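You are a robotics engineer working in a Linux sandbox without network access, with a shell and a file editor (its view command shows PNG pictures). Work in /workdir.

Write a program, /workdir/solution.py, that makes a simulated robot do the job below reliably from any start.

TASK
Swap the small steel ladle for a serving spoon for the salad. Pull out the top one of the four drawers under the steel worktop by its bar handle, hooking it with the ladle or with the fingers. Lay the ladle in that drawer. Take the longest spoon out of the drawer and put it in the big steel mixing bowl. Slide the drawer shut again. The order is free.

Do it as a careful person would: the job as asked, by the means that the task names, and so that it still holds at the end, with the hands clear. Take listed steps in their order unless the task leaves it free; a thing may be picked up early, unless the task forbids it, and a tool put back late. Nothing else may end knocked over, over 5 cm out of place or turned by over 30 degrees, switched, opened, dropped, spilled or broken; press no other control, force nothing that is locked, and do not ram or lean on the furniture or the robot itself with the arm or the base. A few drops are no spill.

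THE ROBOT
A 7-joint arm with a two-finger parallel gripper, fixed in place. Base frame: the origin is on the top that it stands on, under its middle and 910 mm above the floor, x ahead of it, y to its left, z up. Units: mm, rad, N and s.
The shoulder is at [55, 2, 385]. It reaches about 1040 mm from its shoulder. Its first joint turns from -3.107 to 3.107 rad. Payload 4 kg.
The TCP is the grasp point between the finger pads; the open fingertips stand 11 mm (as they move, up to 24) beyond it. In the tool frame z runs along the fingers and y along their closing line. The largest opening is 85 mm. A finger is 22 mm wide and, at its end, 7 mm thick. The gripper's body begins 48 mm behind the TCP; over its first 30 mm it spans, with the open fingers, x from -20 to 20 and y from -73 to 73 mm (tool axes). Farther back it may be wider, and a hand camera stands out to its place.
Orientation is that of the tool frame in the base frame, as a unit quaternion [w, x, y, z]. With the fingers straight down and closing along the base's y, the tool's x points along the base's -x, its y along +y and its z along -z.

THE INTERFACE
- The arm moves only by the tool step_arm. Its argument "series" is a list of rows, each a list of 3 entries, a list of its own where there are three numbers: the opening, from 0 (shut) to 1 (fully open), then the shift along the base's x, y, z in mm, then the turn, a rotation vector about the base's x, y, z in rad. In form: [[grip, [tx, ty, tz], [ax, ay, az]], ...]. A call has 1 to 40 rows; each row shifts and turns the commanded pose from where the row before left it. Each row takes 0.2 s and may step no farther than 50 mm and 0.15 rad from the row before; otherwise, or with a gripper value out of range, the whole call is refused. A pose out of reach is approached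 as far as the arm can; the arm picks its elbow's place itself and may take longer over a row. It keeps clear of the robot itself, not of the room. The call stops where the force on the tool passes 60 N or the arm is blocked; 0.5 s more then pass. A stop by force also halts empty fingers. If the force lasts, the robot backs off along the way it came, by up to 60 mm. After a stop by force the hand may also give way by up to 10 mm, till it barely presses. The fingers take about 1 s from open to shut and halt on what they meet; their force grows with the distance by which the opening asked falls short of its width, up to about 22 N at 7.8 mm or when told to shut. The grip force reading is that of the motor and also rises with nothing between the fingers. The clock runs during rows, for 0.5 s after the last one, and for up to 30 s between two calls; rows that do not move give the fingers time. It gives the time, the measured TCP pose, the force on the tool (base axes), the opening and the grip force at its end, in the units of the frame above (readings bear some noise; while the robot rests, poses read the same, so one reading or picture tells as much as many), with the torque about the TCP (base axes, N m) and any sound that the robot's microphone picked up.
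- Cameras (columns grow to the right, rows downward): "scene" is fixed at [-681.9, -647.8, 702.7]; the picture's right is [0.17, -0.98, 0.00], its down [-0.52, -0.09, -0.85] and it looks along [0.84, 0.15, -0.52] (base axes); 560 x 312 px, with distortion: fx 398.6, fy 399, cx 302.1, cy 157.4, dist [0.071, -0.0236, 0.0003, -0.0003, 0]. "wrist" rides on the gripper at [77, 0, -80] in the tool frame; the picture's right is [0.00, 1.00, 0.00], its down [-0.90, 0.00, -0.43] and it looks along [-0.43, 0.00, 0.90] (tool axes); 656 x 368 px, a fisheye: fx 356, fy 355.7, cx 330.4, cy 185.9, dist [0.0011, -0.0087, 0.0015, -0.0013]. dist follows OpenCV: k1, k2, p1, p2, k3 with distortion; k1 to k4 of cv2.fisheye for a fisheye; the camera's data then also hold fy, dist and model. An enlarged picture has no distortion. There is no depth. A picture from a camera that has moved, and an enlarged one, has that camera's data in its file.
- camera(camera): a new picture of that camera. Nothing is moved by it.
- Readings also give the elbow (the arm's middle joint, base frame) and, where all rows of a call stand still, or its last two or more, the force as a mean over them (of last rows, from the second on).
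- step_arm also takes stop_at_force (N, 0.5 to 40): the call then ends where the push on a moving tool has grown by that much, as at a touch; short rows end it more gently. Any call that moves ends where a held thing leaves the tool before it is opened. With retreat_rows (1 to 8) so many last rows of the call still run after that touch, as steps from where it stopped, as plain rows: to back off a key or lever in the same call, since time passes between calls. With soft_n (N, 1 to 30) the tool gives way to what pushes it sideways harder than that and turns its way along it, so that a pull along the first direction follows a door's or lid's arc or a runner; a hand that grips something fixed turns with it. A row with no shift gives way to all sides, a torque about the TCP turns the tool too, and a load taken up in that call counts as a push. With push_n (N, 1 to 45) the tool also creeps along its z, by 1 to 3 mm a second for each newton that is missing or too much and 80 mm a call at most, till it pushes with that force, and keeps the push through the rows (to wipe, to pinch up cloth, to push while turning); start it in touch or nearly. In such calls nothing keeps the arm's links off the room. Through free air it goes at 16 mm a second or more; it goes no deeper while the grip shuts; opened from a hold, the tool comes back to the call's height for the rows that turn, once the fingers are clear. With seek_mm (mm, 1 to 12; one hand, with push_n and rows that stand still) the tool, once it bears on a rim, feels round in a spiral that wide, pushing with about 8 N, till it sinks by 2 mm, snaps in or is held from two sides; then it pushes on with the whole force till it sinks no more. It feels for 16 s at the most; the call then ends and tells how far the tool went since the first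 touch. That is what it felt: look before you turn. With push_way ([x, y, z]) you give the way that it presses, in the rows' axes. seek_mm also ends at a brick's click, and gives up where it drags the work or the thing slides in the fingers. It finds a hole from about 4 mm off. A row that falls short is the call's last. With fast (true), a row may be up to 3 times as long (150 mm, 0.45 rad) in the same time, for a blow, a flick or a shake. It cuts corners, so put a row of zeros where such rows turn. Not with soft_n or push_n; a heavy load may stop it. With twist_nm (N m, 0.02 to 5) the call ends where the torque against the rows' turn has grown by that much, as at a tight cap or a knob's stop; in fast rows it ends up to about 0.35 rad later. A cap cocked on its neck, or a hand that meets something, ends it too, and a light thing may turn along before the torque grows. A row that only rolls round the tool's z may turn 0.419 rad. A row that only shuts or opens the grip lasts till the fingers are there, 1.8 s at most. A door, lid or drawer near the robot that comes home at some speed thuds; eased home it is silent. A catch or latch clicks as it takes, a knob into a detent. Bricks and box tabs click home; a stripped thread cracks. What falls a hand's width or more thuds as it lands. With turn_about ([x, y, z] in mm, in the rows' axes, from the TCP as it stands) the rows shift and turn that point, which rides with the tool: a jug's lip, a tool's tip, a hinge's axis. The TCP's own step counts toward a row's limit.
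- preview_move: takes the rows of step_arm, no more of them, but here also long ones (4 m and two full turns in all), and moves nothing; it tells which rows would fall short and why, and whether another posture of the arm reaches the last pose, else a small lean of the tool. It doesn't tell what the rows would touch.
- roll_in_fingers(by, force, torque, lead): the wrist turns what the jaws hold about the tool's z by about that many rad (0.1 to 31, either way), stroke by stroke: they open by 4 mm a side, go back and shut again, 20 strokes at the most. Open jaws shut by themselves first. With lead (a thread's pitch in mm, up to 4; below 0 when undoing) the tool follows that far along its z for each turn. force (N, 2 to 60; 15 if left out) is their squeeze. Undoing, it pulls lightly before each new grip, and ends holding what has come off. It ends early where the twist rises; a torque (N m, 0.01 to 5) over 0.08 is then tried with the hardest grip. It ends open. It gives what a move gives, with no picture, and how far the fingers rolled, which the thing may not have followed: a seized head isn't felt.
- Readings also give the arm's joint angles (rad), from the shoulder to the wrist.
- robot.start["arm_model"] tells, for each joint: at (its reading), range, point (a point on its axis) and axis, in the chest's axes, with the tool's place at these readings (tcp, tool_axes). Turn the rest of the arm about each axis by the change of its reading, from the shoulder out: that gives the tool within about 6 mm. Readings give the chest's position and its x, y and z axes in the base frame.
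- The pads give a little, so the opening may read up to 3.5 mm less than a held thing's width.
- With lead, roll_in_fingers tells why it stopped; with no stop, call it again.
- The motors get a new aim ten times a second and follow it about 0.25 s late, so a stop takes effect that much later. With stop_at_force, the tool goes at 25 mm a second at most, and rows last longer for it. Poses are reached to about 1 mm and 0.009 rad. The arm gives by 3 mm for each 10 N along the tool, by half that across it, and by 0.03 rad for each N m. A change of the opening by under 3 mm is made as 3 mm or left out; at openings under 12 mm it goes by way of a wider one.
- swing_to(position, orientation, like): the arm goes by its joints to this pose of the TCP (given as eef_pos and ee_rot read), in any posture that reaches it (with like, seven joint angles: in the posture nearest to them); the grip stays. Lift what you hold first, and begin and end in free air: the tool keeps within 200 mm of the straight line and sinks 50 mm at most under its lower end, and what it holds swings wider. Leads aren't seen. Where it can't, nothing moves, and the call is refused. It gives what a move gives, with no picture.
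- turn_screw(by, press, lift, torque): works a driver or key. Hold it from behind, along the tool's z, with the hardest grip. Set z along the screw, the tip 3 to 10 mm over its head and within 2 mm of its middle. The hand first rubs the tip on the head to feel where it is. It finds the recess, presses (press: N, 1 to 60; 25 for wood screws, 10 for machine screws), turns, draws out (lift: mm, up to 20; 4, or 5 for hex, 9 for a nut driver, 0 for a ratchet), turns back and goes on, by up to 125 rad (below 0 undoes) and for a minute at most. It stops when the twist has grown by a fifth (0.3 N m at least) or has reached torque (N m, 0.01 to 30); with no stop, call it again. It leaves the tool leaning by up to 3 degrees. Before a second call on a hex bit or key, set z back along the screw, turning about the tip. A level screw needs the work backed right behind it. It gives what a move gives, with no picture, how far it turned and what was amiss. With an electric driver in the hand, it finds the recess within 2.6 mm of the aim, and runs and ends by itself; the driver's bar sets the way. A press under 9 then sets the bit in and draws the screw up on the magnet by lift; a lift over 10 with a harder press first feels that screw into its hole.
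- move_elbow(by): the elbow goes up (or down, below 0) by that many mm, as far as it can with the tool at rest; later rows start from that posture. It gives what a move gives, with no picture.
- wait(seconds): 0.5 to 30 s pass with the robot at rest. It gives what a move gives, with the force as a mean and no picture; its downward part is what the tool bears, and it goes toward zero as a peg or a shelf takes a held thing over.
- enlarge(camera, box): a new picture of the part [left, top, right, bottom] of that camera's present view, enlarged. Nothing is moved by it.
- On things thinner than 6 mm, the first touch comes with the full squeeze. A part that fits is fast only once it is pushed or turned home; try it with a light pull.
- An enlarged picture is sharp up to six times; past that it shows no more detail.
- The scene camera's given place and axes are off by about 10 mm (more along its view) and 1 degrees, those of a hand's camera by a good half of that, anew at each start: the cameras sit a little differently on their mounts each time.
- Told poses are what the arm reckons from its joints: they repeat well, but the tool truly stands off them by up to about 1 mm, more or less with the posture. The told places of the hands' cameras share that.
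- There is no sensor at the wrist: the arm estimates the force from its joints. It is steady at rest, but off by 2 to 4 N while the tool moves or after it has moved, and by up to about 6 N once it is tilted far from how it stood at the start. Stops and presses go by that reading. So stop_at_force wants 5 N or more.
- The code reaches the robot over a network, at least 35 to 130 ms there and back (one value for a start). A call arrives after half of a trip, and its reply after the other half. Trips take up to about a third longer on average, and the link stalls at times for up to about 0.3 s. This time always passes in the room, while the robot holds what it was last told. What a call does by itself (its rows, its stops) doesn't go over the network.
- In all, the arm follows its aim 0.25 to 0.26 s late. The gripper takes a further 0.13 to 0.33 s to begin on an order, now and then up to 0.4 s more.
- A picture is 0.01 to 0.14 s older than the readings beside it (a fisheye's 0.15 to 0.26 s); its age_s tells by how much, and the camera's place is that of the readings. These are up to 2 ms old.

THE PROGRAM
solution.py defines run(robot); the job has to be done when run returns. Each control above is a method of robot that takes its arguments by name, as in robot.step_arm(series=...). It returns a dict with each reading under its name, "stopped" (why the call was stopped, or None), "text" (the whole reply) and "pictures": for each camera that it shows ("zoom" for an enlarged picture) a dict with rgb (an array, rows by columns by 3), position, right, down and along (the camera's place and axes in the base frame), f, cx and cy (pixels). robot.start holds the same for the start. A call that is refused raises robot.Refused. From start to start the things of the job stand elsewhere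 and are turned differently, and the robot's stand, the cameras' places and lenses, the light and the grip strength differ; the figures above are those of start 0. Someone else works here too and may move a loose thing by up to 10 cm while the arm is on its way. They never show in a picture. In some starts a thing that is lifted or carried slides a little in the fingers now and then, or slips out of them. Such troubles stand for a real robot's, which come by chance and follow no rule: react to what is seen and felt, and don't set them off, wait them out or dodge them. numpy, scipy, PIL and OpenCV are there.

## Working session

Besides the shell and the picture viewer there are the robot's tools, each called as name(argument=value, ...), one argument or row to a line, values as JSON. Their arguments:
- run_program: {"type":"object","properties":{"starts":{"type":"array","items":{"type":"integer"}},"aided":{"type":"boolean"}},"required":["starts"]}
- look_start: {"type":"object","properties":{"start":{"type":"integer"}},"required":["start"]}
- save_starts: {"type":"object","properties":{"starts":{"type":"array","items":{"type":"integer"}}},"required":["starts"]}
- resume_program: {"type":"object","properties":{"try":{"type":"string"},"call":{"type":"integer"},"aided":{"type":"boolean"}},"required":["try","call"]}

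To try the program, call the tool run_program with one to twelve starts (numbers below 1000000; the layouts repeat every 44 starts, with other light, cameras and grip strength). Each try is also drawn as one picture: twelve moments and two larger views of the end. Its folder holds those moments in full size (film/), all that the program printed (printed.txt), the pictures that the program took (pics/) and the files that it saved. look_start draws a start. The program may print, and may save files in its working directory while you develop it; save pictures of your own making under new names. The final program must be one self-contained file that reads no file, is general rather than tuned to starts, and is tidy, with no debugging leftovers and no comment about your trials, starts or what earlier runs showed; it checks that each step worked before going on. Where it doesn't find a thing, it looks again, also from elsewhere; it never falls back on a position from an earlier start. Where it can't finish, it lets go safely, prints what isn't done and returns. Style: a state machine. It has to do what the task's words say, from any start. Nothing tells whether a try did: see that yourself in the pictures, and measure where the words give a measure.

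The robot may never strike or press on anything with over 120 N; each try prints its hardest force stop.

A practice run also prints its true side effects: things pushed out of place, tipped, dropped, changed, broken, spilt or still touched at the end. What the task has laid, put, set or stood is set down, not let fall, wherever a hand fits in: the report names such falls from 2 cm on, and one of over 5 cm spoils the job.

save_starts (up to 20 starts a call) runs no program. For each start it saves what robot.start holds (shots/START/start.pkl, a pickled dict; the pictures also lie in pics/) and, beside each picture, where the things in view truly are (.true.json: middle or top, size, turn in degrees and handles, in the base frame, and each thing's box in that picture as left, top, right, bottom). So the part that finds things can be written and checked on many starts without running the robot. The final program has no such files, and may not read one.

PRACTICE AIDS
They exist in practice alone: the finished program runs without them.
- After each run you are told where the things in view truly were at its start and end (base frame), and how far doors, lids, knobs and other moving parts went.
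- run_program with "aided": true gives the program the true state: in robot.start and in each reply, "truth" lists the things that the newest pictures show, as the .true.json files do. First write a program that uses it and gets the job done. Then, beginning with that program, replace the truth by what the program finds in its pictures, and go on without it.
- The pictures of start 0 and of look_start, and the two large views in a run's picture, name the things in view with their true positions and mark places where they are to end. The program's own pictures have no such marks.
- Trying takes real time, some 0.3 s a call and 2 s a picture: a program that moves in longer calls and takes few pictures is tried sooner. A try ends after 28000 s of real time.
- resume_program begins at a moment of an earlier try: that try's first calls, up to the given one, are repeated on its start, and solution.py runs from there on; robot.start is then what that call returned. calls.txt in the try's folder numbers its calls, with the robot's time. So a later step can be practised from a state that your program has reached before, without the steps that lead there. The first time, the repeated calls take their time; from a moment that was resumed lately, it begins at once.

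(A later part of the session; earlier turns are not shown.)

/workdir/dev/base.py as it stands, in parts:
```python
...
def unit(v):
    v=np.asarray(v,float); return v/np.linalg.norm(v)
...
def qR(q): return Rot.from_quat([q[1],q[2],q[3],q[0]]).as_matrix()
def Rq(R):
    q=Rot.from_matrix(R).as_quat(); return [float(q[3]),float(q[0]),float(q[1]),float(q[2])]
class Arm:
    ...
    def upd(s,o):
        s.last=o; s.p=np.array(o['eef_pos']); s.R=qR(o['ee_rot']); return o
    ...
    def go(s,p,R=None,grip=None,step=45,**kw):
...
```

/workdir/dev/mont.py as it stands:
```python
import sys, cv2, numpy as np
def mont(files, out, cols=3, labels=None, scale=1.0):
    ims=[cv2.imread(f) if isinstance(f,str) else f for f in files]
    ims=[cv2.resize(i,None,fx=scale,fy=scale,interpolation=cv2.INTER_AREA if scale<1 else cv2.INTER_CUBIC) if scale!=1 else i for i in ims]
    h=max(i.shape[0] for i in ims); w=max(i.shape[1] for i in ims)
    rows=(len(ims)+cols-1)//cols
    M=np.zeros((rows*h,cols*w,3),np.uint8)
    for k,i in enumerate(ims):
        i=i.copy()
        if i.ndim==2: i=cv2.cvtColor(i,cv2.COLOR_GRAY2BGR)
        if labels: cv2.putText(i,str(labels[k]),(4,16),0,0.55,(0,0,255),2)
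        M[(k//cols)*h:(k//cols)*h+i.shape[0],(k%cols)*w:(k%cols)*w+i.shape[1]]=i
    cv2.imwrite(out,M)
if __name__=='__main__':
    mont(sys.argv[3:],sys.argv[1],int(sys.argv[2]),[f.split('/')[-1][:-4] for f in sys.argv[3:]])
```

run_program(
  starts=[2],
  aided=true,
)

```text
start 2: the program ran to its end; ended at 26 s after 15 calls; force stops 0; side effects: none; picture: runs/005_start2/film.png
truly, at the start (base frame, mm): top drawer middle [600.0, 127.0, -131.0], slid to 0.0 (shut 0.0, open 475.0); sauce ladle middle [733.0, -6.0, 30.0], turned -147.0 degrees; steel mixing bowl middle [349.0, 66.0, 63.0], turned -71.0 degrees
truly, at the end (base frame, mm): top drawer middle [600.0, -141.0, -131.0], slid to 268.2 (shut 0.0, open 475.0); sauce ladle middle [733.0, -6.0, 30.0], turned -147.0 degrees; top drawer inside top [600.0, -75.0, -150.0], turned 0.0 degrees; serving spoon middle [646.0, -227.0, -139.0], turned -167.0 degrees; steel mixing bowl middle [349.0, 66.0, 63.0], turned -71.0 degrees; soup spoon middle [582.0, -10.0, -140.0], turned 88.0 degrees; soup spoon middle [518.0, -18.0, -140.0], turned 92.0 degrees; honey dipper middle [710.0, -10.0, -138.0], turned 92.0 degrees; fork middle [454.0, -10.0, -139.0], turned 90.0 degrees; fork middle [390.0, -18.0, -139.0], turned 88.0 degrees
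truly, parts that move: top drawer slides from 0 (shut) to 475 (open) mm: 0 at the start, 0 to 268.2 on the way, 268.2 at the end; second drawer slides from 0 (shut) to 475 (open) mm: 0 at the start, 0 to 0 on the way, 0 at the end; third drawer slides from 0 (shut) to 475 (open) mm: 0 at the start, 0 to 0 on the way, 0 at the end
96, -5.061]
chest position: [-0.1, -0.1, 384.7]
chest axes: [[1.0, 0.0, 0.0], [0.0, 1.0, 0.0], [0.0, 0.0, 1.0]]
go [ 599. -387. -113.] -> [ 599.4 -386.4 -113.1] stop None F [0.1, 5.6, 1.4] open 11.5 q [-0.965, 1.977, 1.016, 0.047, -1.918, 1.47, -2.115] t 18.0
clock: 18.0
eef_pos: [599.4, -386.4, -113.1]
ee_rot: [0.273, 0.104, 0.892, 0.344]
ft_force: [0.1, 5.6, 1.4]
ft_torque: [-0.13, 0.62, 0.17]
opening: 11.5
finger_force: 30.8
joint angles: [-0.965, 1.977, 1.016, 0.047, -1.918, 1.47, -2.115]
elbow: [272.1, -320.9, 213.0]
joints allow a turn about the tool's z of: [0.873, -5.061]
chest position: [-0.1, -0.1, 384.7]
chest axes: [[1.0, 0.0, 0.0], [0.0, 1.0, 0.0], [0.0, 0.0, 1.0]]
grip 0.45 37.9 0.1
go [ 555. -432.  -64.] -> [ 554.8 -432.8  -63.7] stop None F [0.9, 2.7, 0.9] open 37.9 q [-0.983, 1.864, 0.995, 0.244, -1.885, 1.611, -2.011] t 20.4
go [ 555. -433.  186.] -> [ 554.7 -433.   186.6] stop None F [0.7, 2.4, 0.9] open 85.2 q [-0.827, 1.351, 0.873, 0.785, -1.62, 1.843, -1.948] t 22.4
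go [ 600. -248.  250.] -> [ 599.5 -248.   250.7] stop None F [0.8, 0.6, 1.5] open 85.2 q [0.089, 1.114, 1.372, 1.185, -1.075, 1.569, -2.089] t 24.4
[{'name': 'top drawer', 'centre': [600.0, -141.0, -131.0], 'handles': [[600.0, -386.0, -113.0]], 'moves': 'slides', 'axis': [0.0, -1.0, 0.0], 'now': 268.2, 'shut_open': [0.0, 475.0]}, {'name': 'sauce ladle', 'centre': [733.0, -6.0, 30.0], 'size': [201.0, 56.0, 59.0], 'yaw': -147.0, 'tilt': 0, 'foot_top_z': [0.0, 59.0], 'handles': [[766.0, 14.0, 19.0]]}, {'name': 'top drawer inside', 'top': [600.0, -75.0, -150.0], 'size': [509.0, 486.0], 'yaw': 0.0}, {'name': 'steel mixing bowl', 'centre': [349.0, 66.0, 63.0], 'size': [260.0, 256.0, 125.0], 'yaw': -71.0, 'tilt': 0, 'foot_top_z': [0.0, 125.0]}]
go [ 600. -248.  100.] -> [ 599.9 -249.    98.2] stop None F [0.0, 1.5, -1.0] open 85.2 q [0.086, 1.321, 1.255, 1.295, -1.236, 1.353, -2.007] t 25.9
[{'name': 'top drawer', 'centre': [600.0, -141.0, -131.0], 'handles': [[600.0, -386.0, -113.0]], 'moves': 'slides', 'axis': [0.0, -1.0, 0.0], 'now': 268.2, 'shut_open': [0.0, 475.0]}, {'name': 'sauce ladle', 'centre': [733.0, -6.0, 30.0], 'size': [201.0, 56.0, 59.0], 'yaw': -147.0, 'tilt': 0, 'foot_top_z': [0.0, 59.0], 'handles': [[766.0, 14.0, 19.0]]}, {'name': 'top drawer inside', 'top': [600.0, -75.0, -150.0], 'size': [509.0, 486.0], 'yaw': 0.0}, {'name': 'steel mixing bowl', 'centre': [349.0, 66.0, 63.0], 'size': [260.0, 256.0, 125.0], 'yaw': -71.0, 'tilt': 0, 'foot_top_z': [0.0, 125.0]}]
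```

View /workdir/runs/005_start2/film.png

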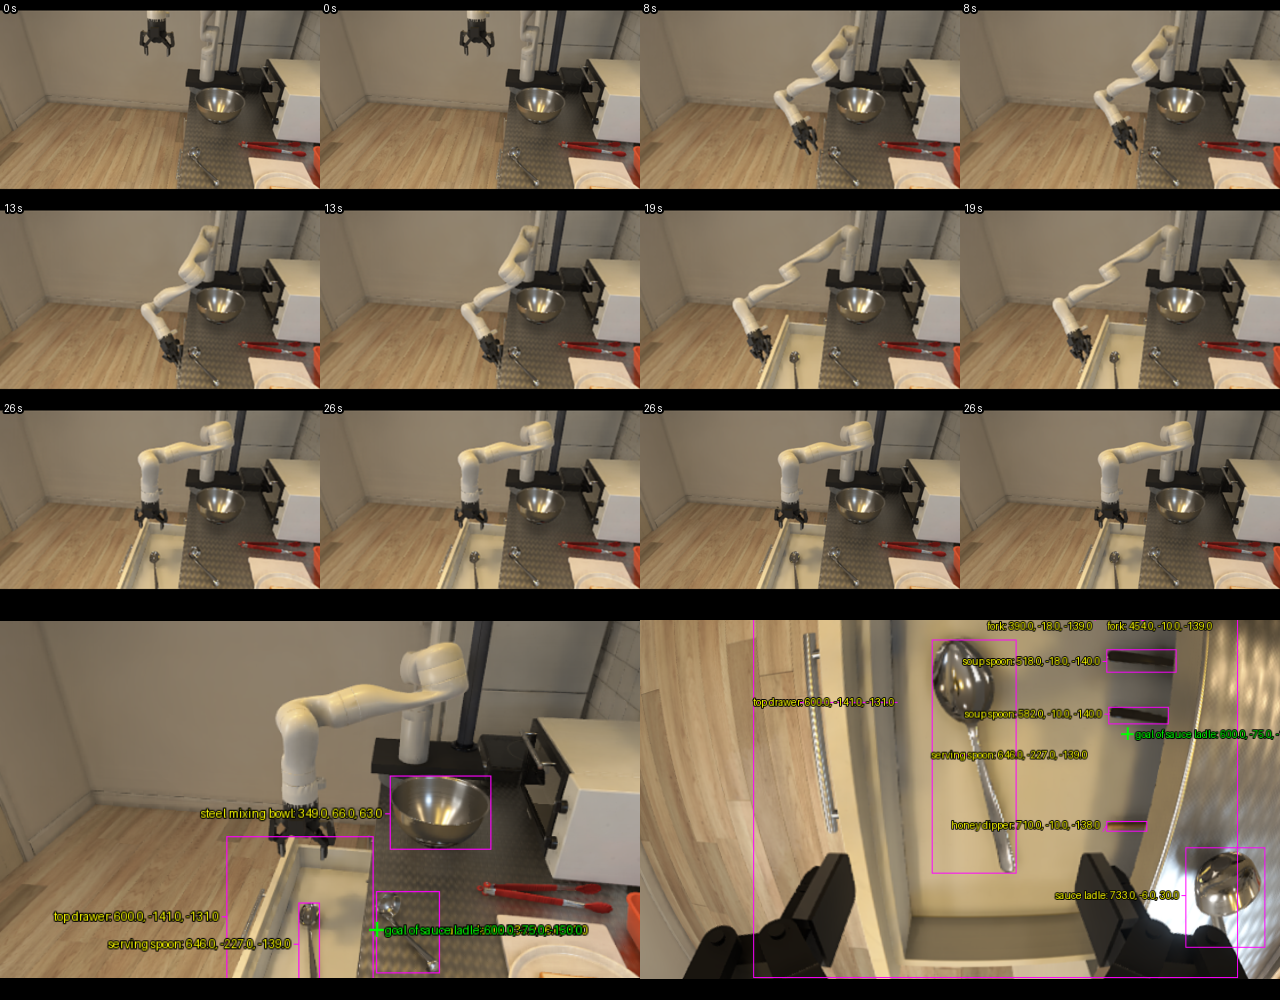

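```bash
cd /workdir && ls -R runs/005_start2 | tr '\n' ' '; head -c 3500 runs/005_start2/printed.txt; cat runs/005_start2/calls.txt | cut -c1-200
```

```text
runs/005_start2: calls.txt film film.png pics printed.txt solution.py  runs/005_start2/film: 00_0s.png 01_0s.png 02_8s.png 03_8s.png 04_13s.png 05_13s.png 06_19s.png 07_19s.png 08_26s.png 09_26s.png 10_26s.png 11_26s.png  runs/005_start2/pics: 000_scene.json 000_scene.png 000_wrist.json 000_wrist.png 003_zoom.json 003_zoom.png 019_zoom.json 019_zoom.png go [ 450. -268.  300.] -> [ 449.3 -268.2  299.6] stop None F [-0.6, -0.2, 2.6] open 85.2 q [-0.283, 0.508, 0.494, 1.592, -0.262, 1.11, -2.3] t 1.4
clock: 1.4
eef_pos: [449.3, -268.2, 299.6]
ee_rot: [0.0, 0.0, 1.0, 0.001]
ft_force: [-0.6, -0.2, 2.6]
ft_torque: [-0.01, -0.11, 0.08]
opening: 85.2
finger_force: 0.0
joint angles: [-0.283, 0.508, 0.494, 1.592, -0.262, 1.11, -2.3]
elbow: [257.9, -63.9, 751.1]
joints allow a turn about the tool's z of: [1.396, -6.283]
chest position: [-0.1, -0.1, 384.7]
chest axes: [[1.0, 0.0, 0.0], [0.0, 1.0, 0.0], [0.0, 0.0, 1.0]] ['stopped', 'text', 'clock', 'eef_pos', 'ee_rot', 'ft_force', 'ft_torque', 'opening', 'finger_force', 'joint angles', 'elbow', "joints allow a turn about the tool's z of", 'chest position', 'chest axes', 'truth', 'pictures'] [] 1.2642066478729248
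go [ 500. -318.   60.] -> [ 499.2 -315.3   69. ] stop None F [-0.1, 1.8, 0.0] open 85.2 q [-0.417, 1.44, 1.175, 1.316, -1.571, 1.792, -3.06] t 4.9
2.30 times; it has an f, cx and cy of its own {'position': array([ 472.3, -289.1,  174.1]), 'right': array([ 0.9589, -0.1005,  0.2653]), 'down': array([-0.0742, -0.9914, -0.1077]), 'along': array([ 0.2739,  0.0836, -0.9581]), 'f': 819.4, 'cx': 328.9, 'cy': 462.5, 'age_s': 0.218, 'rgb': (656, 656, 3)}
go [ 555. -163.  -64.] -> [ 555.4 -162.4  -64.1] stop None F [1.7, 2.3, 0.3] open 38.4 q [-0.265, 1.676, 0.852, 1.564, -2.053, 1.71, -1.351] t 7.8
go [ 600. -118. -113.] -> [ 599.4 -117.9 -112.8] stop None F [1.3, 2.5, 1.4] open 38.4 q [-0.19, 1.737, 0.756, 1.447, -2.145, 1.567, -1.417] t 11.6
grip 0 11.5 30.9
go [ 599. -208. -113.] -> [ 599.5 -207.7 -112.9] stop None F [0.6, 4.7, 2.8] open 11.5 q [-0.375, 1.775, 0.841, 1.199, -2.054, 1.59, -1.534] t 14.7
clock: 14.7
eef_pos: [599.5, -207.7, -112.9]
ee_rot: [0.269, 0.105, 0.891, 0.35]
ft_force: [0.6, 4.7, 2.8]
ft_torque: [-0.36, 0.5, -0.06]
opening: 11.5
finger_force: 30.8
joint angles: [-0.375, 1.775, 0.841, 1.199, -2.054, 1.59, -1.534]
elbow: [439.9, -158.0, 295.0]
joints allow a turn about the tool's z of: [1.571, -5.061]
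chest position: [-0.1, -0.1, 384.7]
chest axes: [[1.0, 0.0, 0.0], [0.0, 1.0, 0.0], [0.0, 0.0, 1.0]]
go [ 600. -298. -113.] -> [ 599.2 -296.6 -112.9] stop None F [1.1, 6.6, 2.3] open 11.5 q [-0.578, 1.822, 0.904, 0.876, -1.995, 1.578, -1.682] t 16.3
clock: 16.3
eef_pos: [599.2, -296.6, -112.9]
ee_rot: [0.274, 0.106, 0.891, 0.346]
ft_force: [1.1, 6.6, 2.3]
ft_torque: [-0.22, 0.48, -0.01]
opening: 11.5
finger_force: 30.9
joint angles: [-0.578, 1.822, 0.904, 0.876, -1.995, 1.578, -1.682]
elbow: [396.0, -228.0, 274.8]
joints allow a turn about the tool's z of: [1.396, -5.061]
chest position: [-0.1, -0.1, 384.7]
chest axes: [[1.0, 0.0, 0.0], [0.0, 1.0, 0.0], [0.0, 0.0, 1.0]]
go [ 599. -387. -113.] -> [ 599.4 -386.4 -113.1] stop None F [0.1, 5.6, 1.4] open 11.5 q [-0.965, 1.977, 1.016, 0.047, -1.918, 1.47, -2.115] t 18.0
clock: 18.0
eef_pos: [599.4, -386.4, -113.1]
ee_rot: [0.273, 0.104, 0.892, 0.344]
ft_force: [0.1, 5.6, 1.4]
ft_torque: [-0.13, 0.62, 0.17]
opening: 11.5
finger_force: 30.8
joint angles: [-0.965, 1.977, 1.016, 0.047, -1.918, 1.47, -2.115]
elbow: [272.1, -320.9, 213.0]
joints allow a turn about the tool's z of: [0.873, -5.061]
chest position: [-0.1, -0.1, 384.7]
chest axes: [[1.0, 0.0, 0.0], [0.0, 1.0, 0.0], [0.0, 0.0, 1.0]]
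grip 0.45 37.9 0.1
go [ 555. -432.  -64.] -> [ 554.8 -432.8  -63.7] stop None F [0.9, 2.7, 0.9] open 37.9 q [-0.983, 1.864, 0.995, 0.244, -1.885, 1.611, -2.011] t 20.4
go [ 555. -433.  186.] -> [ 554.1 1.4 s step_arm
2 4.9 s step_arm
3 5.0 s enlarge
4 7.8 s step_arm
5 11.6 s step_arm
6 13.1 s step_arm
7 14.7 s step_arm
8 16.3 s step_arm
9 18.0 s step_arm
10 19.4 s step_arm
11 20.4 s step_arm
12 22.4 s step_arm
13 24.4 s step_arm
14 25.9 s step_arm
15 25.9 s enlarge
```

```bash
cd /workdir && python3 dev/mont.py dev/m.png 2 runs/005_start2/pics/003_zoom.png runs/005_start2/pics/019_zoom.png; cat runs/005_start2/pics/019_zoom.json
```

```text
{"position": [522.8, -248.8, 178.7], "right": [-0.0035, 1.0, 0.0034], "down": [0.904, 0.0017, 0.4274], "along": [0.4274, 0.0046, -0.904], "f": 622.2, "cx": 333.4, "cy": 426.4, "age_s": 0.219}
```

View /workdir/dev/m.png

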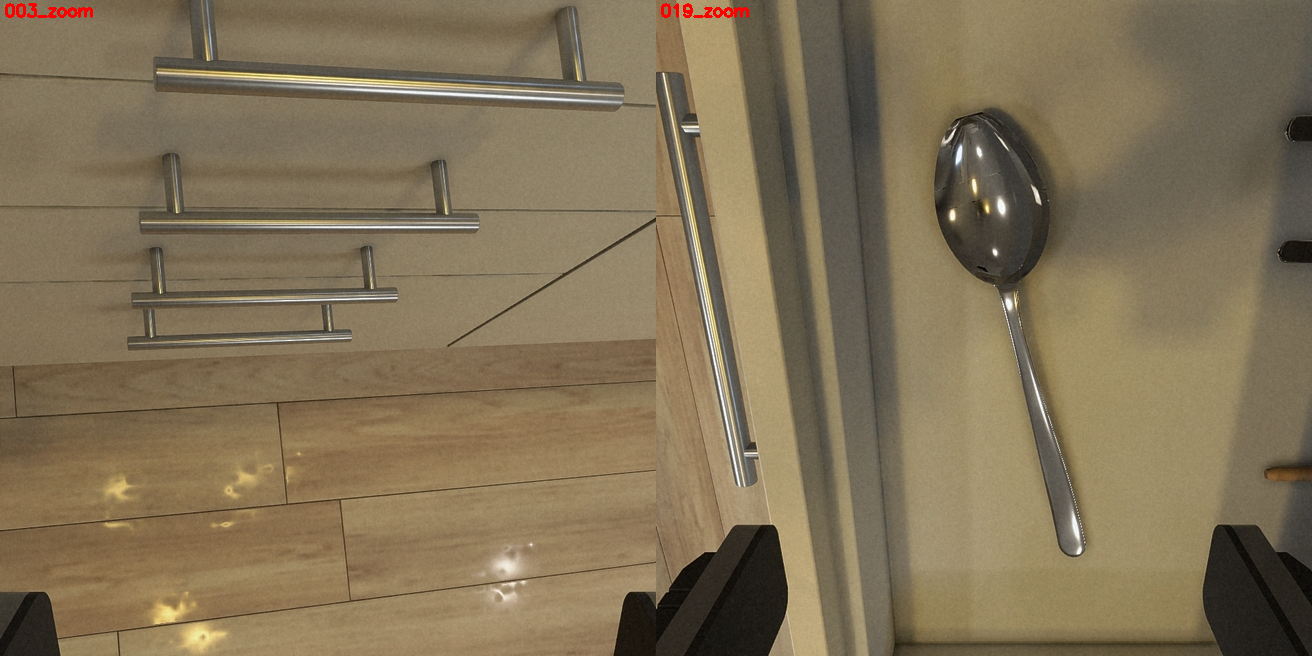

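```bash
cd /workdir && cat >> dev/base.py <<'E'
CAM=np.array([77.,0,-80]); CAMR=np.column_stack([[0,1,0],unit([-0.9025,0,-0.4307]),unit([-0.4307,0,0.9025])])
def look_pose(eye,target,up):
    al=unit(np.asarray(target,float)-eye); dn=unit(-np.asarray(up,float)+al*np.dot(up,al)); C=np.column_stack([np.cross(dn,al),dn,al])
    R=C@CAMR.T; return np.asarray(eye)-R@CAM,R
E
cat dev/base.py > solution.py; cat >> solution.py <<'E'
def run(robot):
    A=Arm(robot)
    T={t['name']:t for t in robot.start['truth']}
    d=T['top drawer']; a=unit(d['axis']); h=np.array(d['handles'][0])
    Y=-a; Z=np.array([0,0,1.]); X=np.cross(Y,Z); K=np.column_stack([X,Y,Z]); O=h*[1,1,0]
    W=lambda *p: O+K@np.array(p,float)
    V=lambda *p: K@np.array(p,float)
    side=np.sign(O@X)
    def look(eye,t,up,swing=False):
        p,R=look_pose(eye,t,up)
        if swing:
            o=A.upd(robot.swing_to(position=p.tolist(),orientation=Rq(R))); print(o['text'])
        else: A.go(p,R)
    t0=time.time()
    look(np.array([450.,0,600]),[450,0,0],[1,0,0],True)
    print(time.time()-t0)
    robot.camera(camera='wrist'); print(time.time()-t0)
    o=robot.enlarge(camera='wrist',box=[0,0,656,368]); print(o['text'],time.time()-t0)
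    o=robot.enlarge(camera='wrist',box=[146,0,514,368]); print(o['text'],time.time()-t0)
    L=np.array(T['sauce ladle']['centre']); yaw=np.radians(T['sauce ladle']['yaw']); u=np.array([np.cos(yaw),np.sin(yaw),0])
    look(W(100,100,450),W(150,130,0),V(side,0,0))
    robot.camera(camera='wrist')
    robot.enlarge(camera='wrist',box=[146,0,514,368])
    look(L+[0,0,260],L,V(side,0,0))
    robot.enlarge(camera='wrist',box=[146,0,514,368])
    n=np.cross(Z,u); n*=-np.sign(n@L)
    look(L+n*200+[0,0,170],L,[0,0,1])
    robot.enlarge(camera='wrist',box=[146,0,514,368])
    B=np.array(T['steel mixing bowl']['centre'])
    A.go(A.p+[0,0,250])
    look(B+[0,0,450],B,V(side,0,0))
    robot.enlarge(camera='wrist',box=[146,0,514,368])
    robot.enlarge(camera='scene',box=[280,120,440,280])
    print(T)
E
```

```text
(no output)
```

run_program(
  starts=[2],
  aided=true,
)

```text
start 2: the program ran to its end; ended at 19 s after 15 calls; force stops 0; side effects: none; picture: runs/006_start2/film.png
truly, at the start (base frame, mm): top drawer middle [600.0, 127.0, -131.0], slid to 0.0 (shut 0.0, open 475.0); sauce ladle middle [733.0, -6.0, 30.0], turned -147.0 degrees; steel mixing bowl middle [349.0, 66.0, 63.0], turned -71.0 degrees
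truly, at the end (base frame, mm): top drawer middle [600.0, 127.0, -131.0], slid to 0.0 (shut 0.0, open 475.0); sauce ladle middle [733.0, -6.0, 30.0], turned -147.0 degrees; steel mixing bowl middle [349.0, 66.0, 63.0], turned -71.0 degrees; toaster oven temperature dial middle [472.0, 323.0, 192.0], turned to 0.0 degrees (shut 0.0, open 270.0); toaster oven door middle [251.0, 337.0, 143.0], turned to -0.0 degrees (shut 0.0, open 88.0); toaster oven timer dial middle [472.0, 323.0, 94.0], turned to 0.0 degrees (shut 0.0, open 270.0)
truly, parts that move: top drawer slides from 0 (shut) to 475 (open) mm: 0 at the start, 0 to 0 on the way, 0 at the end; toaster oven temperature dial turns from 0 (shut) to 270 (open) degrees: 0 at the start, 0 to 0 on the way, 0 at the end; toaster oven timer dial turns from 0 (shut) to 270 (open) degrees: 0 at the start, 0 to 0 on the way, 0 at the end; second drawer slides from 0 (shut) to 475 (open) mm: 0 at the start, 0 to 0 on the way, 0 at the end; toaster oven door turns from 0 (shut) to 88 (open) degrees: -0 at the start, -0 to -0 on the way, -0 at the end
clock: 6.0
eef_pos: [415.2, -0.1, 494.6]
ee_rot: [0.0, 0.975, -0.001, 0.221]
ft_force: [0.5, 0.9, 1.5]
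ft_torque: [-0.1, 0.07, -0.04]
opening: 85.2
finger_force: 0.1
joint angles: [1.297, -0.443, 0.784, 1.878, 0.555, 1.215, -0.602]
elbow: [19.1, -172.0, 767.0]
chest position: [-0.1, -0.1, 384.7]
chest axes: [[1.0, 0.0, 0.0], [0.0, 1.0, 0.0], [0.0, 0.0, 1.0]]
5.109915733337402
6.093521356582642
0.58 times; it has an f, cx and cy of its own 6.844418287277222
1.45 times; it has an f, cx and cy of its own 7.569723129272461
go [677. -11. 342.] -> [677.   -9.7 342.6] stop None F [1.3, 2.3, 0.7] open 85.2 q [2.384, -0.663, 2.077, 1.669, 0.908, 0.681, -0.656] t 8.5
go [698.  -6. 185.] -> [697.8  -6.6 184.2] stop None F [2.2, 0.8, 0.0] open 85.2 q [2.649, -0.881, 2.405, 1.656, 1.171, 0.548, -0.878] t 10.0
go [655. 113. 105.] -> [666.6  82.1 125.1] stop None F [0.3, 1.0, 1.7] open 85.2 q [3.058, -1.632, 1.92, 1.658, 2.424, 2.047, -2.241] t 13.6
go [667.  82. 375.] -> [666.4  82.  374.3] stop None F [0.0, 1.8, 3.6] open 85.2 q [3.061, -1.011, 1.925, 1.641, 1.902, 1.887, -2.07] t 16.2
go [314.  66. 408.] -> [314.3  65.9 408.2] stop None F [0.2, 1.3, 2.4] open 85.2 q [2.276, -0.848, 0.588, 2.26, 0.864, 1.74, -1.777] t 19.1
{'top drawer': {'name': 'top drawer', 'centre': [600.0, 127.0, -131.0], 'handles': [[600.0, -118.0, -113.0]], 'moves': 'slides', 'axis': [0.0, -1.0, 0.0], 'now': 0.0, 'shut_open': [0.0, 475.0]}, 'sauce ladle': {'name': 'sauce ladle', 'centre': [733.0, -6.0, 30.0], 'size': [201.0, 56.0, 59.0], 'yaw': -147.0, 'tilt': 0, 'foot_top_z': [0.0, 59.0], 'handles': [[766.0, 14.0, 19.0]]}, 'steel mixing bowl': {'name': 'steel mixing bowl', 'centre': [349.0, 66.0, 63.0], 'size': [260.0, 256.0, 125.0], 'yaw': -71.0, 'tilt': 0, 'foot_top_z': [0.0, 125.0]}}
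```

```bash
cd /workdir && ls runs/006_start2/pics/*.png; python3 dev/mont.py dev/m.png 3 $(ls runs/006_start2/pics/*zoom.png | head -6); grep -h -o '"f".*' runs/006_start2/pics/*zoom.json
```

```text
runs/006_start2/pics/000_scene.png
runs/006_start2/pics/000_wrist.png
runs/006_start2/pics/003_wrist.png
runs/006_start2/pics/004_zoom.png
runs/006_start2/pics/005_zoom.png
runs/006_start2/pics/007_wrist.png
runs/006_start2/pics/008_zoom.png
runs/006_start2/pics/010_zoom.png
runs/006_start2/pics/013_zoom.png
runs/006_start2/pics/017_zoom.png
runs/006_start2/pics/018_zoom.png
"f": 206.4, "cx": 333.3, "cy": 330.5, "age_s": 0.211}
"f": 514.7, "cx": 328.7, "cy": 332.0, "age_s": 0.235}
"f": 514.7, "cx": 328.7, "cy": 332.0, "age_s": 0.214}
"f": 514.7, "cx": 328.7, "cy": 332.0, "age_s": 0.225}
"f": 514.7, "cx": 328.7, "cy": 332.0, "age_s": 0.241}
"f": 514.7, "cx": 328.7, "cy": 332.0, "age_s": 0.228}
"f": 802.0, "cx": 167.4, "cy": 73.2, "age_s": 0.084}
```

View /workdir/dev/m.png

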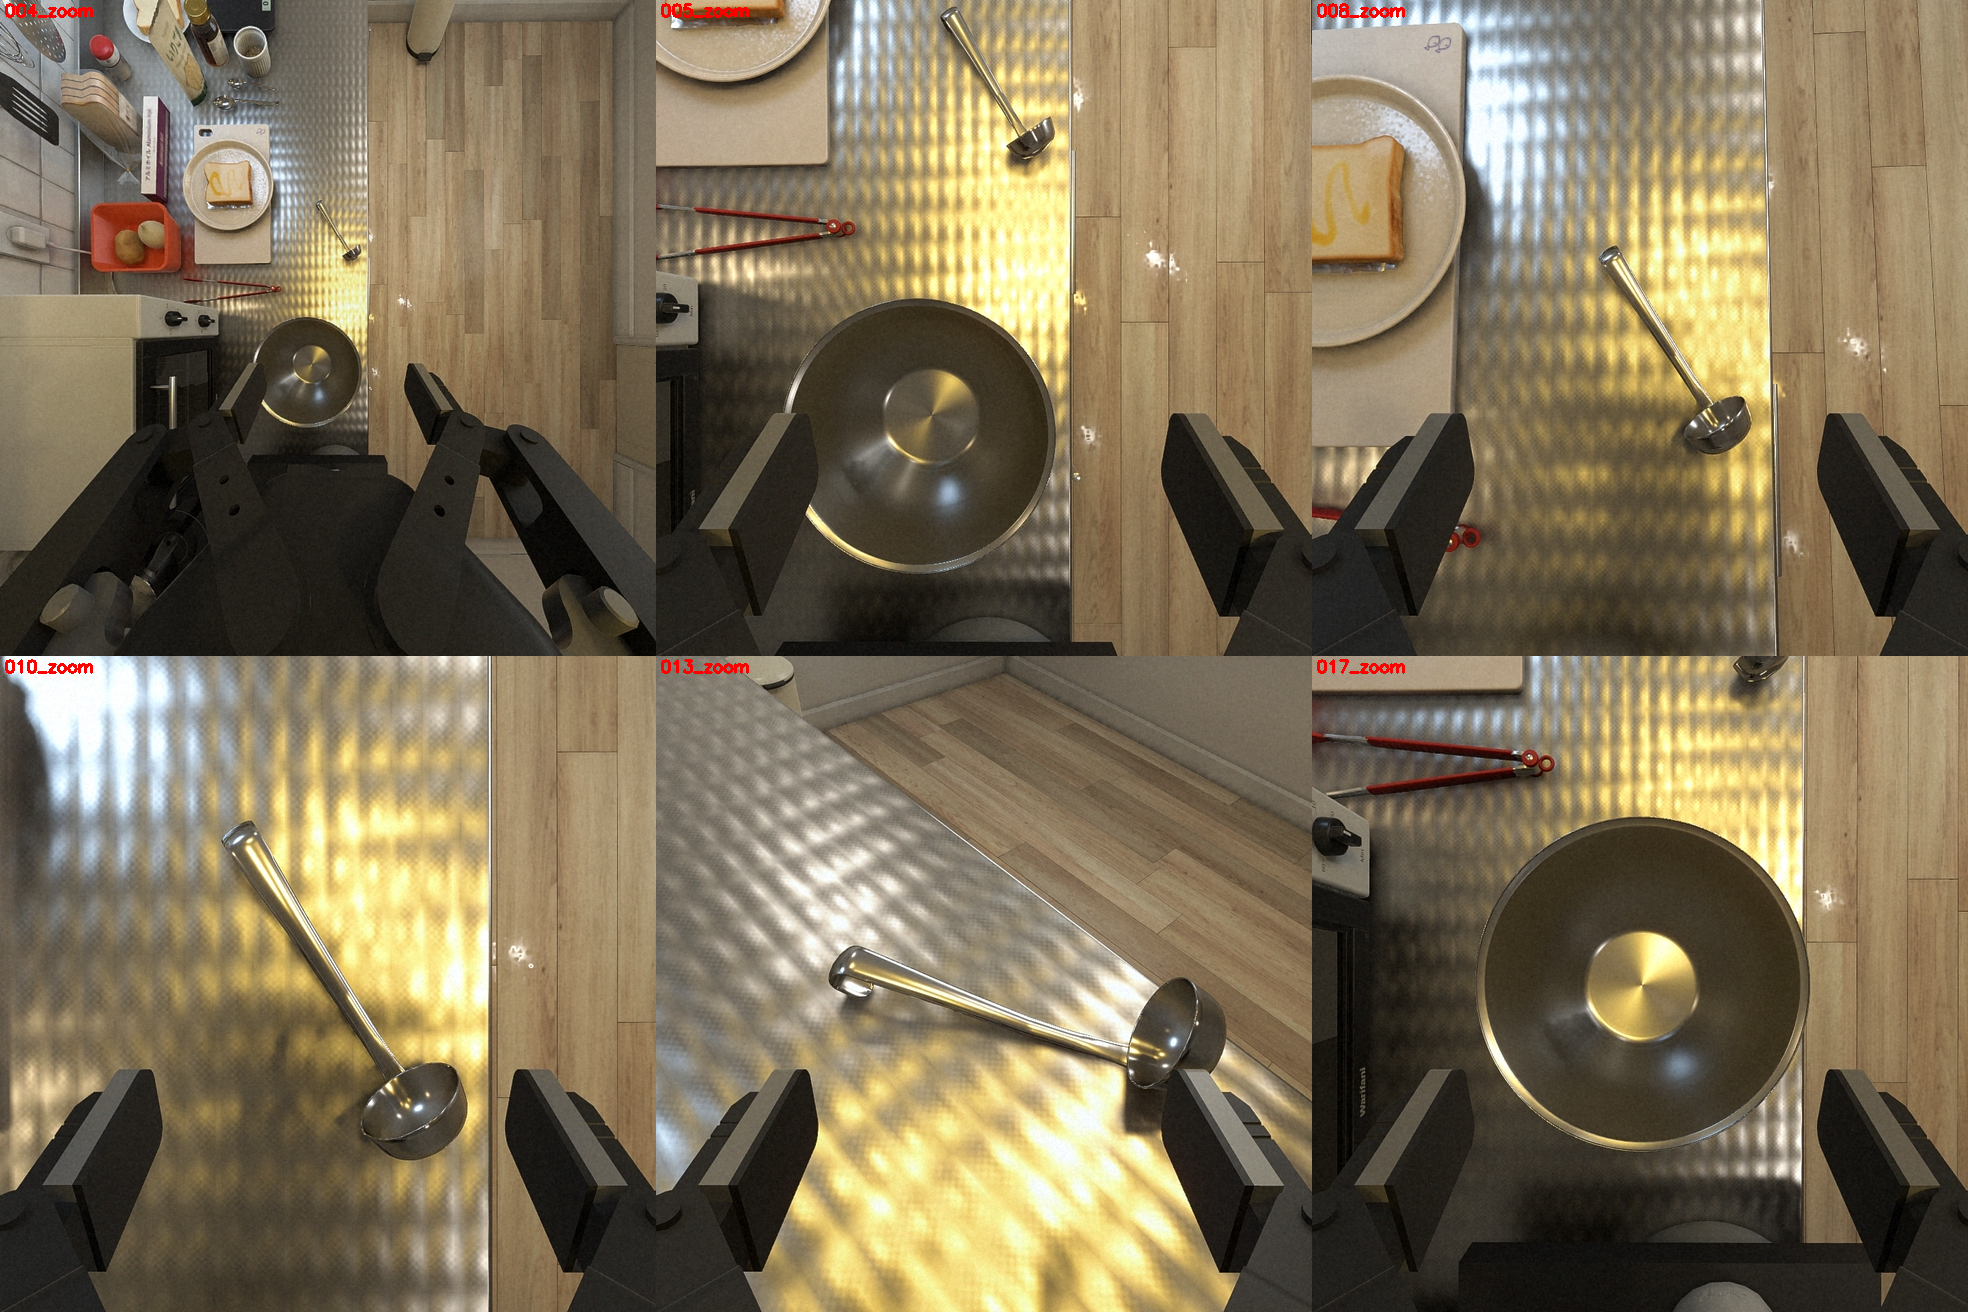

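```bash
cd /workdir && cat > dev/chk.py <<'E'
import sys; sys.path.insert(0,'dev')
from base import *
import json,glob,os
ids=sorted(int(os.path.basename(p)) for p in glob.glob('shots/*'))
for i in ids[:48]:
    s=pickle.load(open(f'shots/{i}/start.pkl','rb'))
    T={}
    for c in('scene','wrist'):
        for t in json.load(open(f'shots/{i}/pics/000_{c}.true.json'))['things']: T[t['name']]=t
    w=s['pictures']['wrist']; R=qR(s['ee_rot']); 
    sc=s['pictures']['scene']; aim=sc['position']-sc['along']*sc['position'][2]/sc['along'][2]
    h=np.array(T['top drawer']['handles'][0]); az=lambda p: np.degrees(np.arctan2(p[1],p[0]))
    l=T['sauce ladle']; u=np.array([np.cos(np.radians(l['yaw'])),np.sin(np.radians(l['yaw'])),0]); g=np.array(l['centre'])+u*15; g[2]=15
    sh=np.array([60,0,385.]); rad=unit((g-sh)*[1,1,0]); n=np.cross([0,0,1],u)
    def need(d):
        for t in range(0,80):
            z=np.array([0,0,-1])*np.cos(np.radians(t))+d*np.sin(np.radians(t))
            if np.linalg.norm(g-310*z-sh)<722: return t
    print(i,np.round(R.T@(w['position']-s['eef_pos']),1),np.round(R.T@w['along'],3),w['f'],w['cx'],w['cy'],w['rgb'].shape[:2],'aim az %d r %d, handle az %d, eef az %d'%(az(aim),np.hypot(*aim[:2]),az(h),az(s['eef_pos'])),'ladle r',int(np.hypot(*(g-sh)[:2])),'ang',int(np.degrees(np.arccos(rad@u))),'tilt',need(rad),'pitch-only',need(u*np.sign(u@rad)))
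E
python3 dev/chk.py
```

```text
0 [ 77.4   0.6 -80.4] [-0.431 -0.002  0.902] 356.0 330.4 185.9 (368, 656) aim az -45 r 630, handle az -55, eef az -101 ladle r 706 ang 177 tilt 0 pitch-only 0
1 [ 77.    0.8 -80.4] [-0.432  0.001  0.902] 356.0 330.4 185.9 (368, 656) aim az 42 r 505, handle az 34, eef az 60 ladle r 797 ang 125 tilt 15 pitch-only 32
2 [ 77.5   0.7 -80.2] [-0.429 -0.001  0.903] 356.0 330.4 185.9 (368, 656) aim az -38 r 311, handle az -11, eef az -26 ladle r 660 ang 145 tilt 0 pitch-only 0
3 [ 76.5   0.3 -80.2] [-0.431  0.001  0.902] 356.0 330.4 185.9 (368, 656) aim az -16 r 505, handle az -14, eef az -21 ladle r 696 ang 59 tilt 0 pitch-only 0
4 [ 77.5   0.2 -80.4] [-0.428 -0.     0.904] 356.0 330.4 185.9 (368, 656) aim az -47 r 616, handle az -54, eef az -67 ladle r 866 ang 162 tilt 30 pitch-only 32
5 [ 76.2  -0.3 -80.4] [-0.431 -0.     0.902] 356.0 330.4 185.9 (368, 656) aim az -26 r 479, handle az -9, eef az 1 ladle r 723 ang 107 tilt 1 pitch-only 3
6 [ 77.4   0.4 -80.3] [-0.431 -0.     0.903] 356.0 330.4 185.9 (368, 656) aim az -4 r 363, handle az -10, eef az 7 ladle r 804 ang 131 tilt 17 pitch-only 29
7 [ 76.3  -0.  -80.6] [-0.431  0.001  0.902] 356.0 330.4 185.9 (368, 656) aim az 9 r 612, handle az 12, eef az -19 ladle r 295 ang 6 tilt 0 pitch-only 0
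8 [ 77.6   0.6 -80.3] [-0.43  -0.     0.903] 356.0 330.4 185.9 (368, 656) aim az 2 r 750, handle az -9, eef az 24 ladle r 856 ang 82 tilt 27 pitch-only None
9 [ 76.5  -0.5 -80.2] [-0.432 -0.     0.902] 356.0 330.4 185.9 (368, 656) aim az -52 r 447, handle az -60, eef az -21 ladle r 830 ang 23 tilt 22 pitch-only 24
10 [ 77.4  -0.4 -80.3] [-0.43   0.002  0.903] 356.0 330.4 185.9 (368, 656) aim az 11 r 565, handle az 10, eef az 7 ladle r 303 ang 13 tilt 0 pitch-only 0
11 [ 76.7   0.6 -80.4] [-0.43  -0.     0.903] 356.0 330.4 185.9 (368, 656) aim az 17 r 427, handle az 10, eef az -17 ladle r 512 ang 129 tilt 0 pitch-only 0
12 [ 76.9  -0.3 -78.5] [-0.431 -0.001  0.902] 356.0 330.4 185.9 (368, 656) aim az 10 r 547, handle az 12, eef az -8 ladle r 391 ang 109 tilt 0 pitch-only 0
13 [ 77.6   0.  -80.4] [-0.43   0.     0.903] 356.0 330.4 185.9 (368, 656) aim az -2 r 580, handle az -10, eef az 30 ladle r 810 ang 25 tilt 18 pitch-only 20
14 [ 77.5   0.2 -80.5] [-0.431  0.001  0.902] 356.0 330.4 185.9 (368, 656) aim az -4 r 558, handle az 12, eef az 42 ladle r 354 ang 11 tilt 0 pitch-only 0
15 [ 76.5  -0.2 -80.2] [-0.431  0.     0.902] 356.0 330.4 185.9 (368, 656) aim az 8 r 512, handle az 12, eef az 38 ladle r 454 ang 112 tilt 0 pitch-only 0
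16 [ 77.3   0.3 -80.5] [-0.43   0.001  0.903] 356.0 330.4 185.9 (368, 656) aim az -53 r 491, handle az -56, eef az -45 ladle r 792 ang 136 tilt 14 pitch-only 21
17 [ 76.9  -0.6 -80.4] [-0.431 -0.001  0.902] 356.0 330.4 185.9 (368, 656) aim az 15 r 467, handle az 29, eef az -21 ladle r 712 ang 129 tilt 0 pitch-only 0
18 [ 77.7  -0.1 -80.5] [-0.43   0.002  0.903] 356.0 330.4 185.9 (368, 656) aim az -67 r 579, handle az -54, eef az -72 ladle r 864 ang 33 tilt 29 pitch-only 39
19 [ 77.5   0.3 -80.3] [-0.431  0.001  0.902] 356.0 330.4 185.9 (368, 656) aim az 6 r 638, handle az 10, eef az 0 ladle r 486 ang 30 tilt 0 pitch-only 0
20 [ 77.5  -0.2 -80.3] [-0.431  0.002  0.902] 356.0 330.4 185.9 (368, 656) aim az -14 r 497, handle az -14, eef az -21 ladle r 743 ang 41 tilt 5 pitch-only 7
21 [ 76.9   0.9 -80.4] [-0.43  -0.001  0.903] 356.0 330.4 185.9 (368, 656) aim az 35 r 480, handle az 34, eef az -21 ladle r 816 ang 171 tilt 19 pitch-only 19
22 [ 76.6  -0.6 -80.4] [-0.432  0.002  0.902] 356.0 330.4 185.9 (368, 656) aim az 27 r 443, handle az 31, eef az -21 ladle r 751 ang 93 tilt 7 pitch-only None
23 [ 77.2  -0.2 -80.5] [-0.43  -0.001  0.903] 356.0 330.4 185.9 (368, 656) aim az -45 r 529, handle az -60, eef az -21 ladle r 677 ang 89 tilt 0 pitch-only 0
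24 [ 77.1   0.4 -80.4] [-0.432  0.001  0.902] 356.0 330.4 185.9 (368, 656) aim az 51 r 560, handle az 55, eef az 92 ladle r 484 ang 5 tilt 0 pitch-only 0
25 [ 76.5  -0.4 -80.4] [-0.429  0.     0.903] 356.0 330.4 185.9 (368, 656) aim az -22 r 369, handle az -10, eef az -9 ladle r 790 ang 176 tilt 14 pitch-only 14
26 [ 76.4  -0.4 -80.2] [-0.429 -0.001  0.903] 356.0 330.4 185.9 (368, 656) aim az -9 r 496, handle az -10, eef az 16 ladle r 704 ang 55 tilt 0 pitch-only 0
27 [ 76.7  -0.5 -80.3] [-0.429  0.     0.903] 356.0 330.4 185.9 (368, 656) aim az -62 r 563, handle az -55, eef az -87 ladle r 786 ang 158 tilt 13 pitch-only 14
28 [ 77.3  -0.9 -80.4] [-0.43   0.002  0.903] 356.0 330.4 185.9 (368, 656) aim az 76 r 571, handle az 74, eef az 56 ladle r 894 ang 107 tilt 36 pitch-only None
29 [ 77.7  -0.2 -80.3] [-0.43   0.001  0.903] 356.0 330.4 185.9 (368, 656) aim az -15 r 632, handle az -10, eef az -6 ladle r 893 ang 139 tilt 36 pitch-only None
30 [ 76.9   0.8 -80.4] [-0.43  -0.001  0.903] 356.0 330.4 185.9 (368, 656) aim az 32 r 388, handle az 30, eef az 61 ladle r 662 ang 36 tilt 0 pitch-only 0
31 [ 77.5   0.4 -80.3] [-0.432 -0.     0.902] 356.0 330.4 185.9 (368, 656) aim az 30 r 467, handle az 34, eef az -16 ladle r 746 ang 177 tilt 6 pitch-only 6
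32 [ 77.3   0.4 -80.2] [-0.43  -0.     0.903] 356.0 330.4 185.9 (368, 656) aim az -47 r 660, handle az -54, eef az -33 ladle r 785 ang 58 tilt 13 pitch-only 31
33 [ 76.7  -0.5 -80.3] [-0.432 -0.002  0.902] 356.0 330.4 185.9 (368, 656) aim az 41 r 426, handle az 32, eef az -21 ladle r 721 ang 5 tilt 1 pitch-only 1
34 [ 75.8  -0.4 -78.1] [-0.431 -0.     0.903] 356.0 330.4 185.9 (368, 656) aim az -53 r 551, handle az -55, eef az -37 ladle r 808 ang 70 tilt 18 pitch-only None
35 [ 77.2   0.2 -80.4] [-0.429  0.001  0.904] 356.0 330.4 185.9 (368, 656) aim az 6 r 561, handle az 12, eef az -17 ladle r 410 ang 15 tilt 0 pitch-only 0
36 [ 77.2  -0.3 -80.4] [-0.43  -0.     0.903] 356.0 330.4 185.9 (368, 656) aim az -25 r 519, handle az -10, eef az -1 ladle r 691 ang 144 tilt 0 pitch-only 0
37 [ 76.7   0.2 -80.3] [-0.43   0.     0.903] 356.0 330.4 185.9 (368, 656) aim az -6 r 555, handle az -8, eef az -8 ladle r 887 ang 146 tilt 35 pitch-only 51
38 [ 76.4   0.  -80.2] [-0.431 -0.     0.902] 356.0 330.4 185.9 (368, 656) aim az -59 r 463, handle az -60, eef az -21 ladle r 805 ang 151 tilt 17 pitch-only 20
39 [ 76.1   0.1 -77.2] [-0.432 -0.001  0.902] 356.0 330.4 185.9 (368, 656) aim az 49 r 249, handle az 12, eef az 62 ladle r 236 ang 97 tilt 0 pitch-only 0
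40 [ 77.2  -0.6 -80.3] [-0.432 -0.001  0.902] 356.0 330.4 185.9 (368, 656) aim az -32 r 434, handle az -10, eef az -33 ladle r 791 ang 97 tilt 14 pitch-only None
41 [ 77.3  -0.6 -80.3] [-0.431  0.     0.902] 356.0 330.4 185.9 (368, 656) aim az 39 r 437, handle az 34, eef az 69 ladle r 822 ang 109 tilt 20 pitch-only None
42 [ 76.1  -0.1 -80.3] [-0.428  0.001  0.904] 356.0 330.4 185.9 (368, 656) aim az 5 r 555, handle az 12, eef az 34 ladle r 381 ang 25 tilt 0 pitch-only 0
43 [ 76.6  -0.4 -80.3] [-0.43   0.001  0.903] 356.0 330.4 185.9 (368, 656) aim az 22 r 454, handle az 34, eef az -14 ladle r 850 ang 154 tilt 26 pitch-only 30
44 [ 77.4  -0.8 -80.6] [-0.431  0.001  0.902] 356.0 330.4 185.9 (368, 656) aim az -48 r 515, handle az -55, eef az -50 ladle r 706 ang 177 tilt 0 pitch-only 0
45 [ 77.4   0.3 -80.4] [-0.43   0.001  0.903] 356.0 330.4 185.9 (368, 656) aim az 33 r 548, handle az 34, eef az 46 ladle r 797 ang 125 tilt 15 pitch-only 32
46 [ 77.   -0.7 -80.4] [-0.431  0.001  0.902] 356.0 330.4 185.9 (368, 656) aim az -7 r 384, handle az -11, eef az 24 ladle r 660 ang 145 tilt 0 pitch-only 0
47 [ 77.   -0.5 -80.3] [-0.43  -0.001  0.903] 356.0 330.4 185.9 (368, 656) aim az -33 r 439, handle az -14, eef az -21 ladle r 696 ang 59 tilt 0 pitch-only 0
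```

```bash
cd /workdir && df -h . | tail -1; cat > dev/vis.py <<'E'
import numpy as np, cv2, json, glob
def load(f):
    f=f[:-4] if f.endswith('.png') else f
    p=json.load(open(f+'.json'))
    for k in('position','right','down','along'): p[k]=np.array(p[k])
    p['rgb']=cv2.imread(f+'.png')[...,::-1].copy(); return p
def project(p,P):
    d=np.asarray(P,float)-p['position']; x,y,z=d@p['right'],d@p['down'],d@p['along']
    if p.get('model')=='fisheye':
        r=np.hypot(x,y)+1e-9; t=np.arctan2(r,z); k=p['dist']; s=t*(1+k[0]*t**2+k[1]*t**4+k[2]*t**6+k[3]*t**8)/r
        return np.stack([p['cx']+p['f']*x*s,p['cy']+p['fy']*y*s],-1)
    return np.stack([p['cx']+p['f']*x/z,p['cy']+p['f']*y/z],-1)
def rect(p,o,a,b,ra,rb,res,grid=None):
    A=np.arange(ra[0],ra[1],res); B=np.arange(rb[1],rb[0],-res)
    P=np.asarray(o,float)+A[None,:,None]*np.asarray(a)+B[:,None,None]*np.asarray(b)
    uv=project(p,P).astype(np.float32); im=cv2.remap(p['rgb'],uv[...,0],uv[...,1],cv2.INTER_LINEAR)[...,::-1].copy()
    if grid:
        for g in np.arange(np.ceil(ra[0]/grid)*grid,ra[1],grid):
            for h in np.arange(np.ceil(rb[0]/grid)*grid,rb[1],grid):
                cv2.circle(im,(int(round((g-ra[0])/res)),int(round((rb[1]-h)/res))),3 if g==0 or h==0 else 1,(0,0,255),-1)
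    return im
E
python3 - <<'E'
import sys; sys.path.insert(0,'dev')
from vis import *; from mont import mont
y=np.radians(-147); u=np.array([np.cos(y),np.sin(y),0]); n=np.cross([0,0,1],u); c=np.array([733,-6,0.])
a=rect(load('runs/006_start2/pics/010_zoom'),c+[0,0,18],u,n,(-130,130),(-50,50),0.3,10)
b=rect(load('runs/006_start2/pics/013_zoom'),c,u,[0,0,1],(-130,130),(-20,80),0.3,10)
y=np.radians(-167); u=np.array([np.cos(y),np.sin(y),0]); n=np.cross([0,0,1],u); c=np.array([646,-227,-140.])
d=rect(load('runs/005_start2/pics/019_zoom'),c,u,n,(-150,150),(-50,50),0.35,10)
e=rect(load('runs/005_start2/pics/003_zoom'),[600,-118,-113],[1,0,0],[0,1,0],(-150,150),(-50,50),0.35,10)
mont([a,b,d,e],'dev/m.png',2)
E
```

```text
/dev/vda        252G  1.5G   80G   2% /
```

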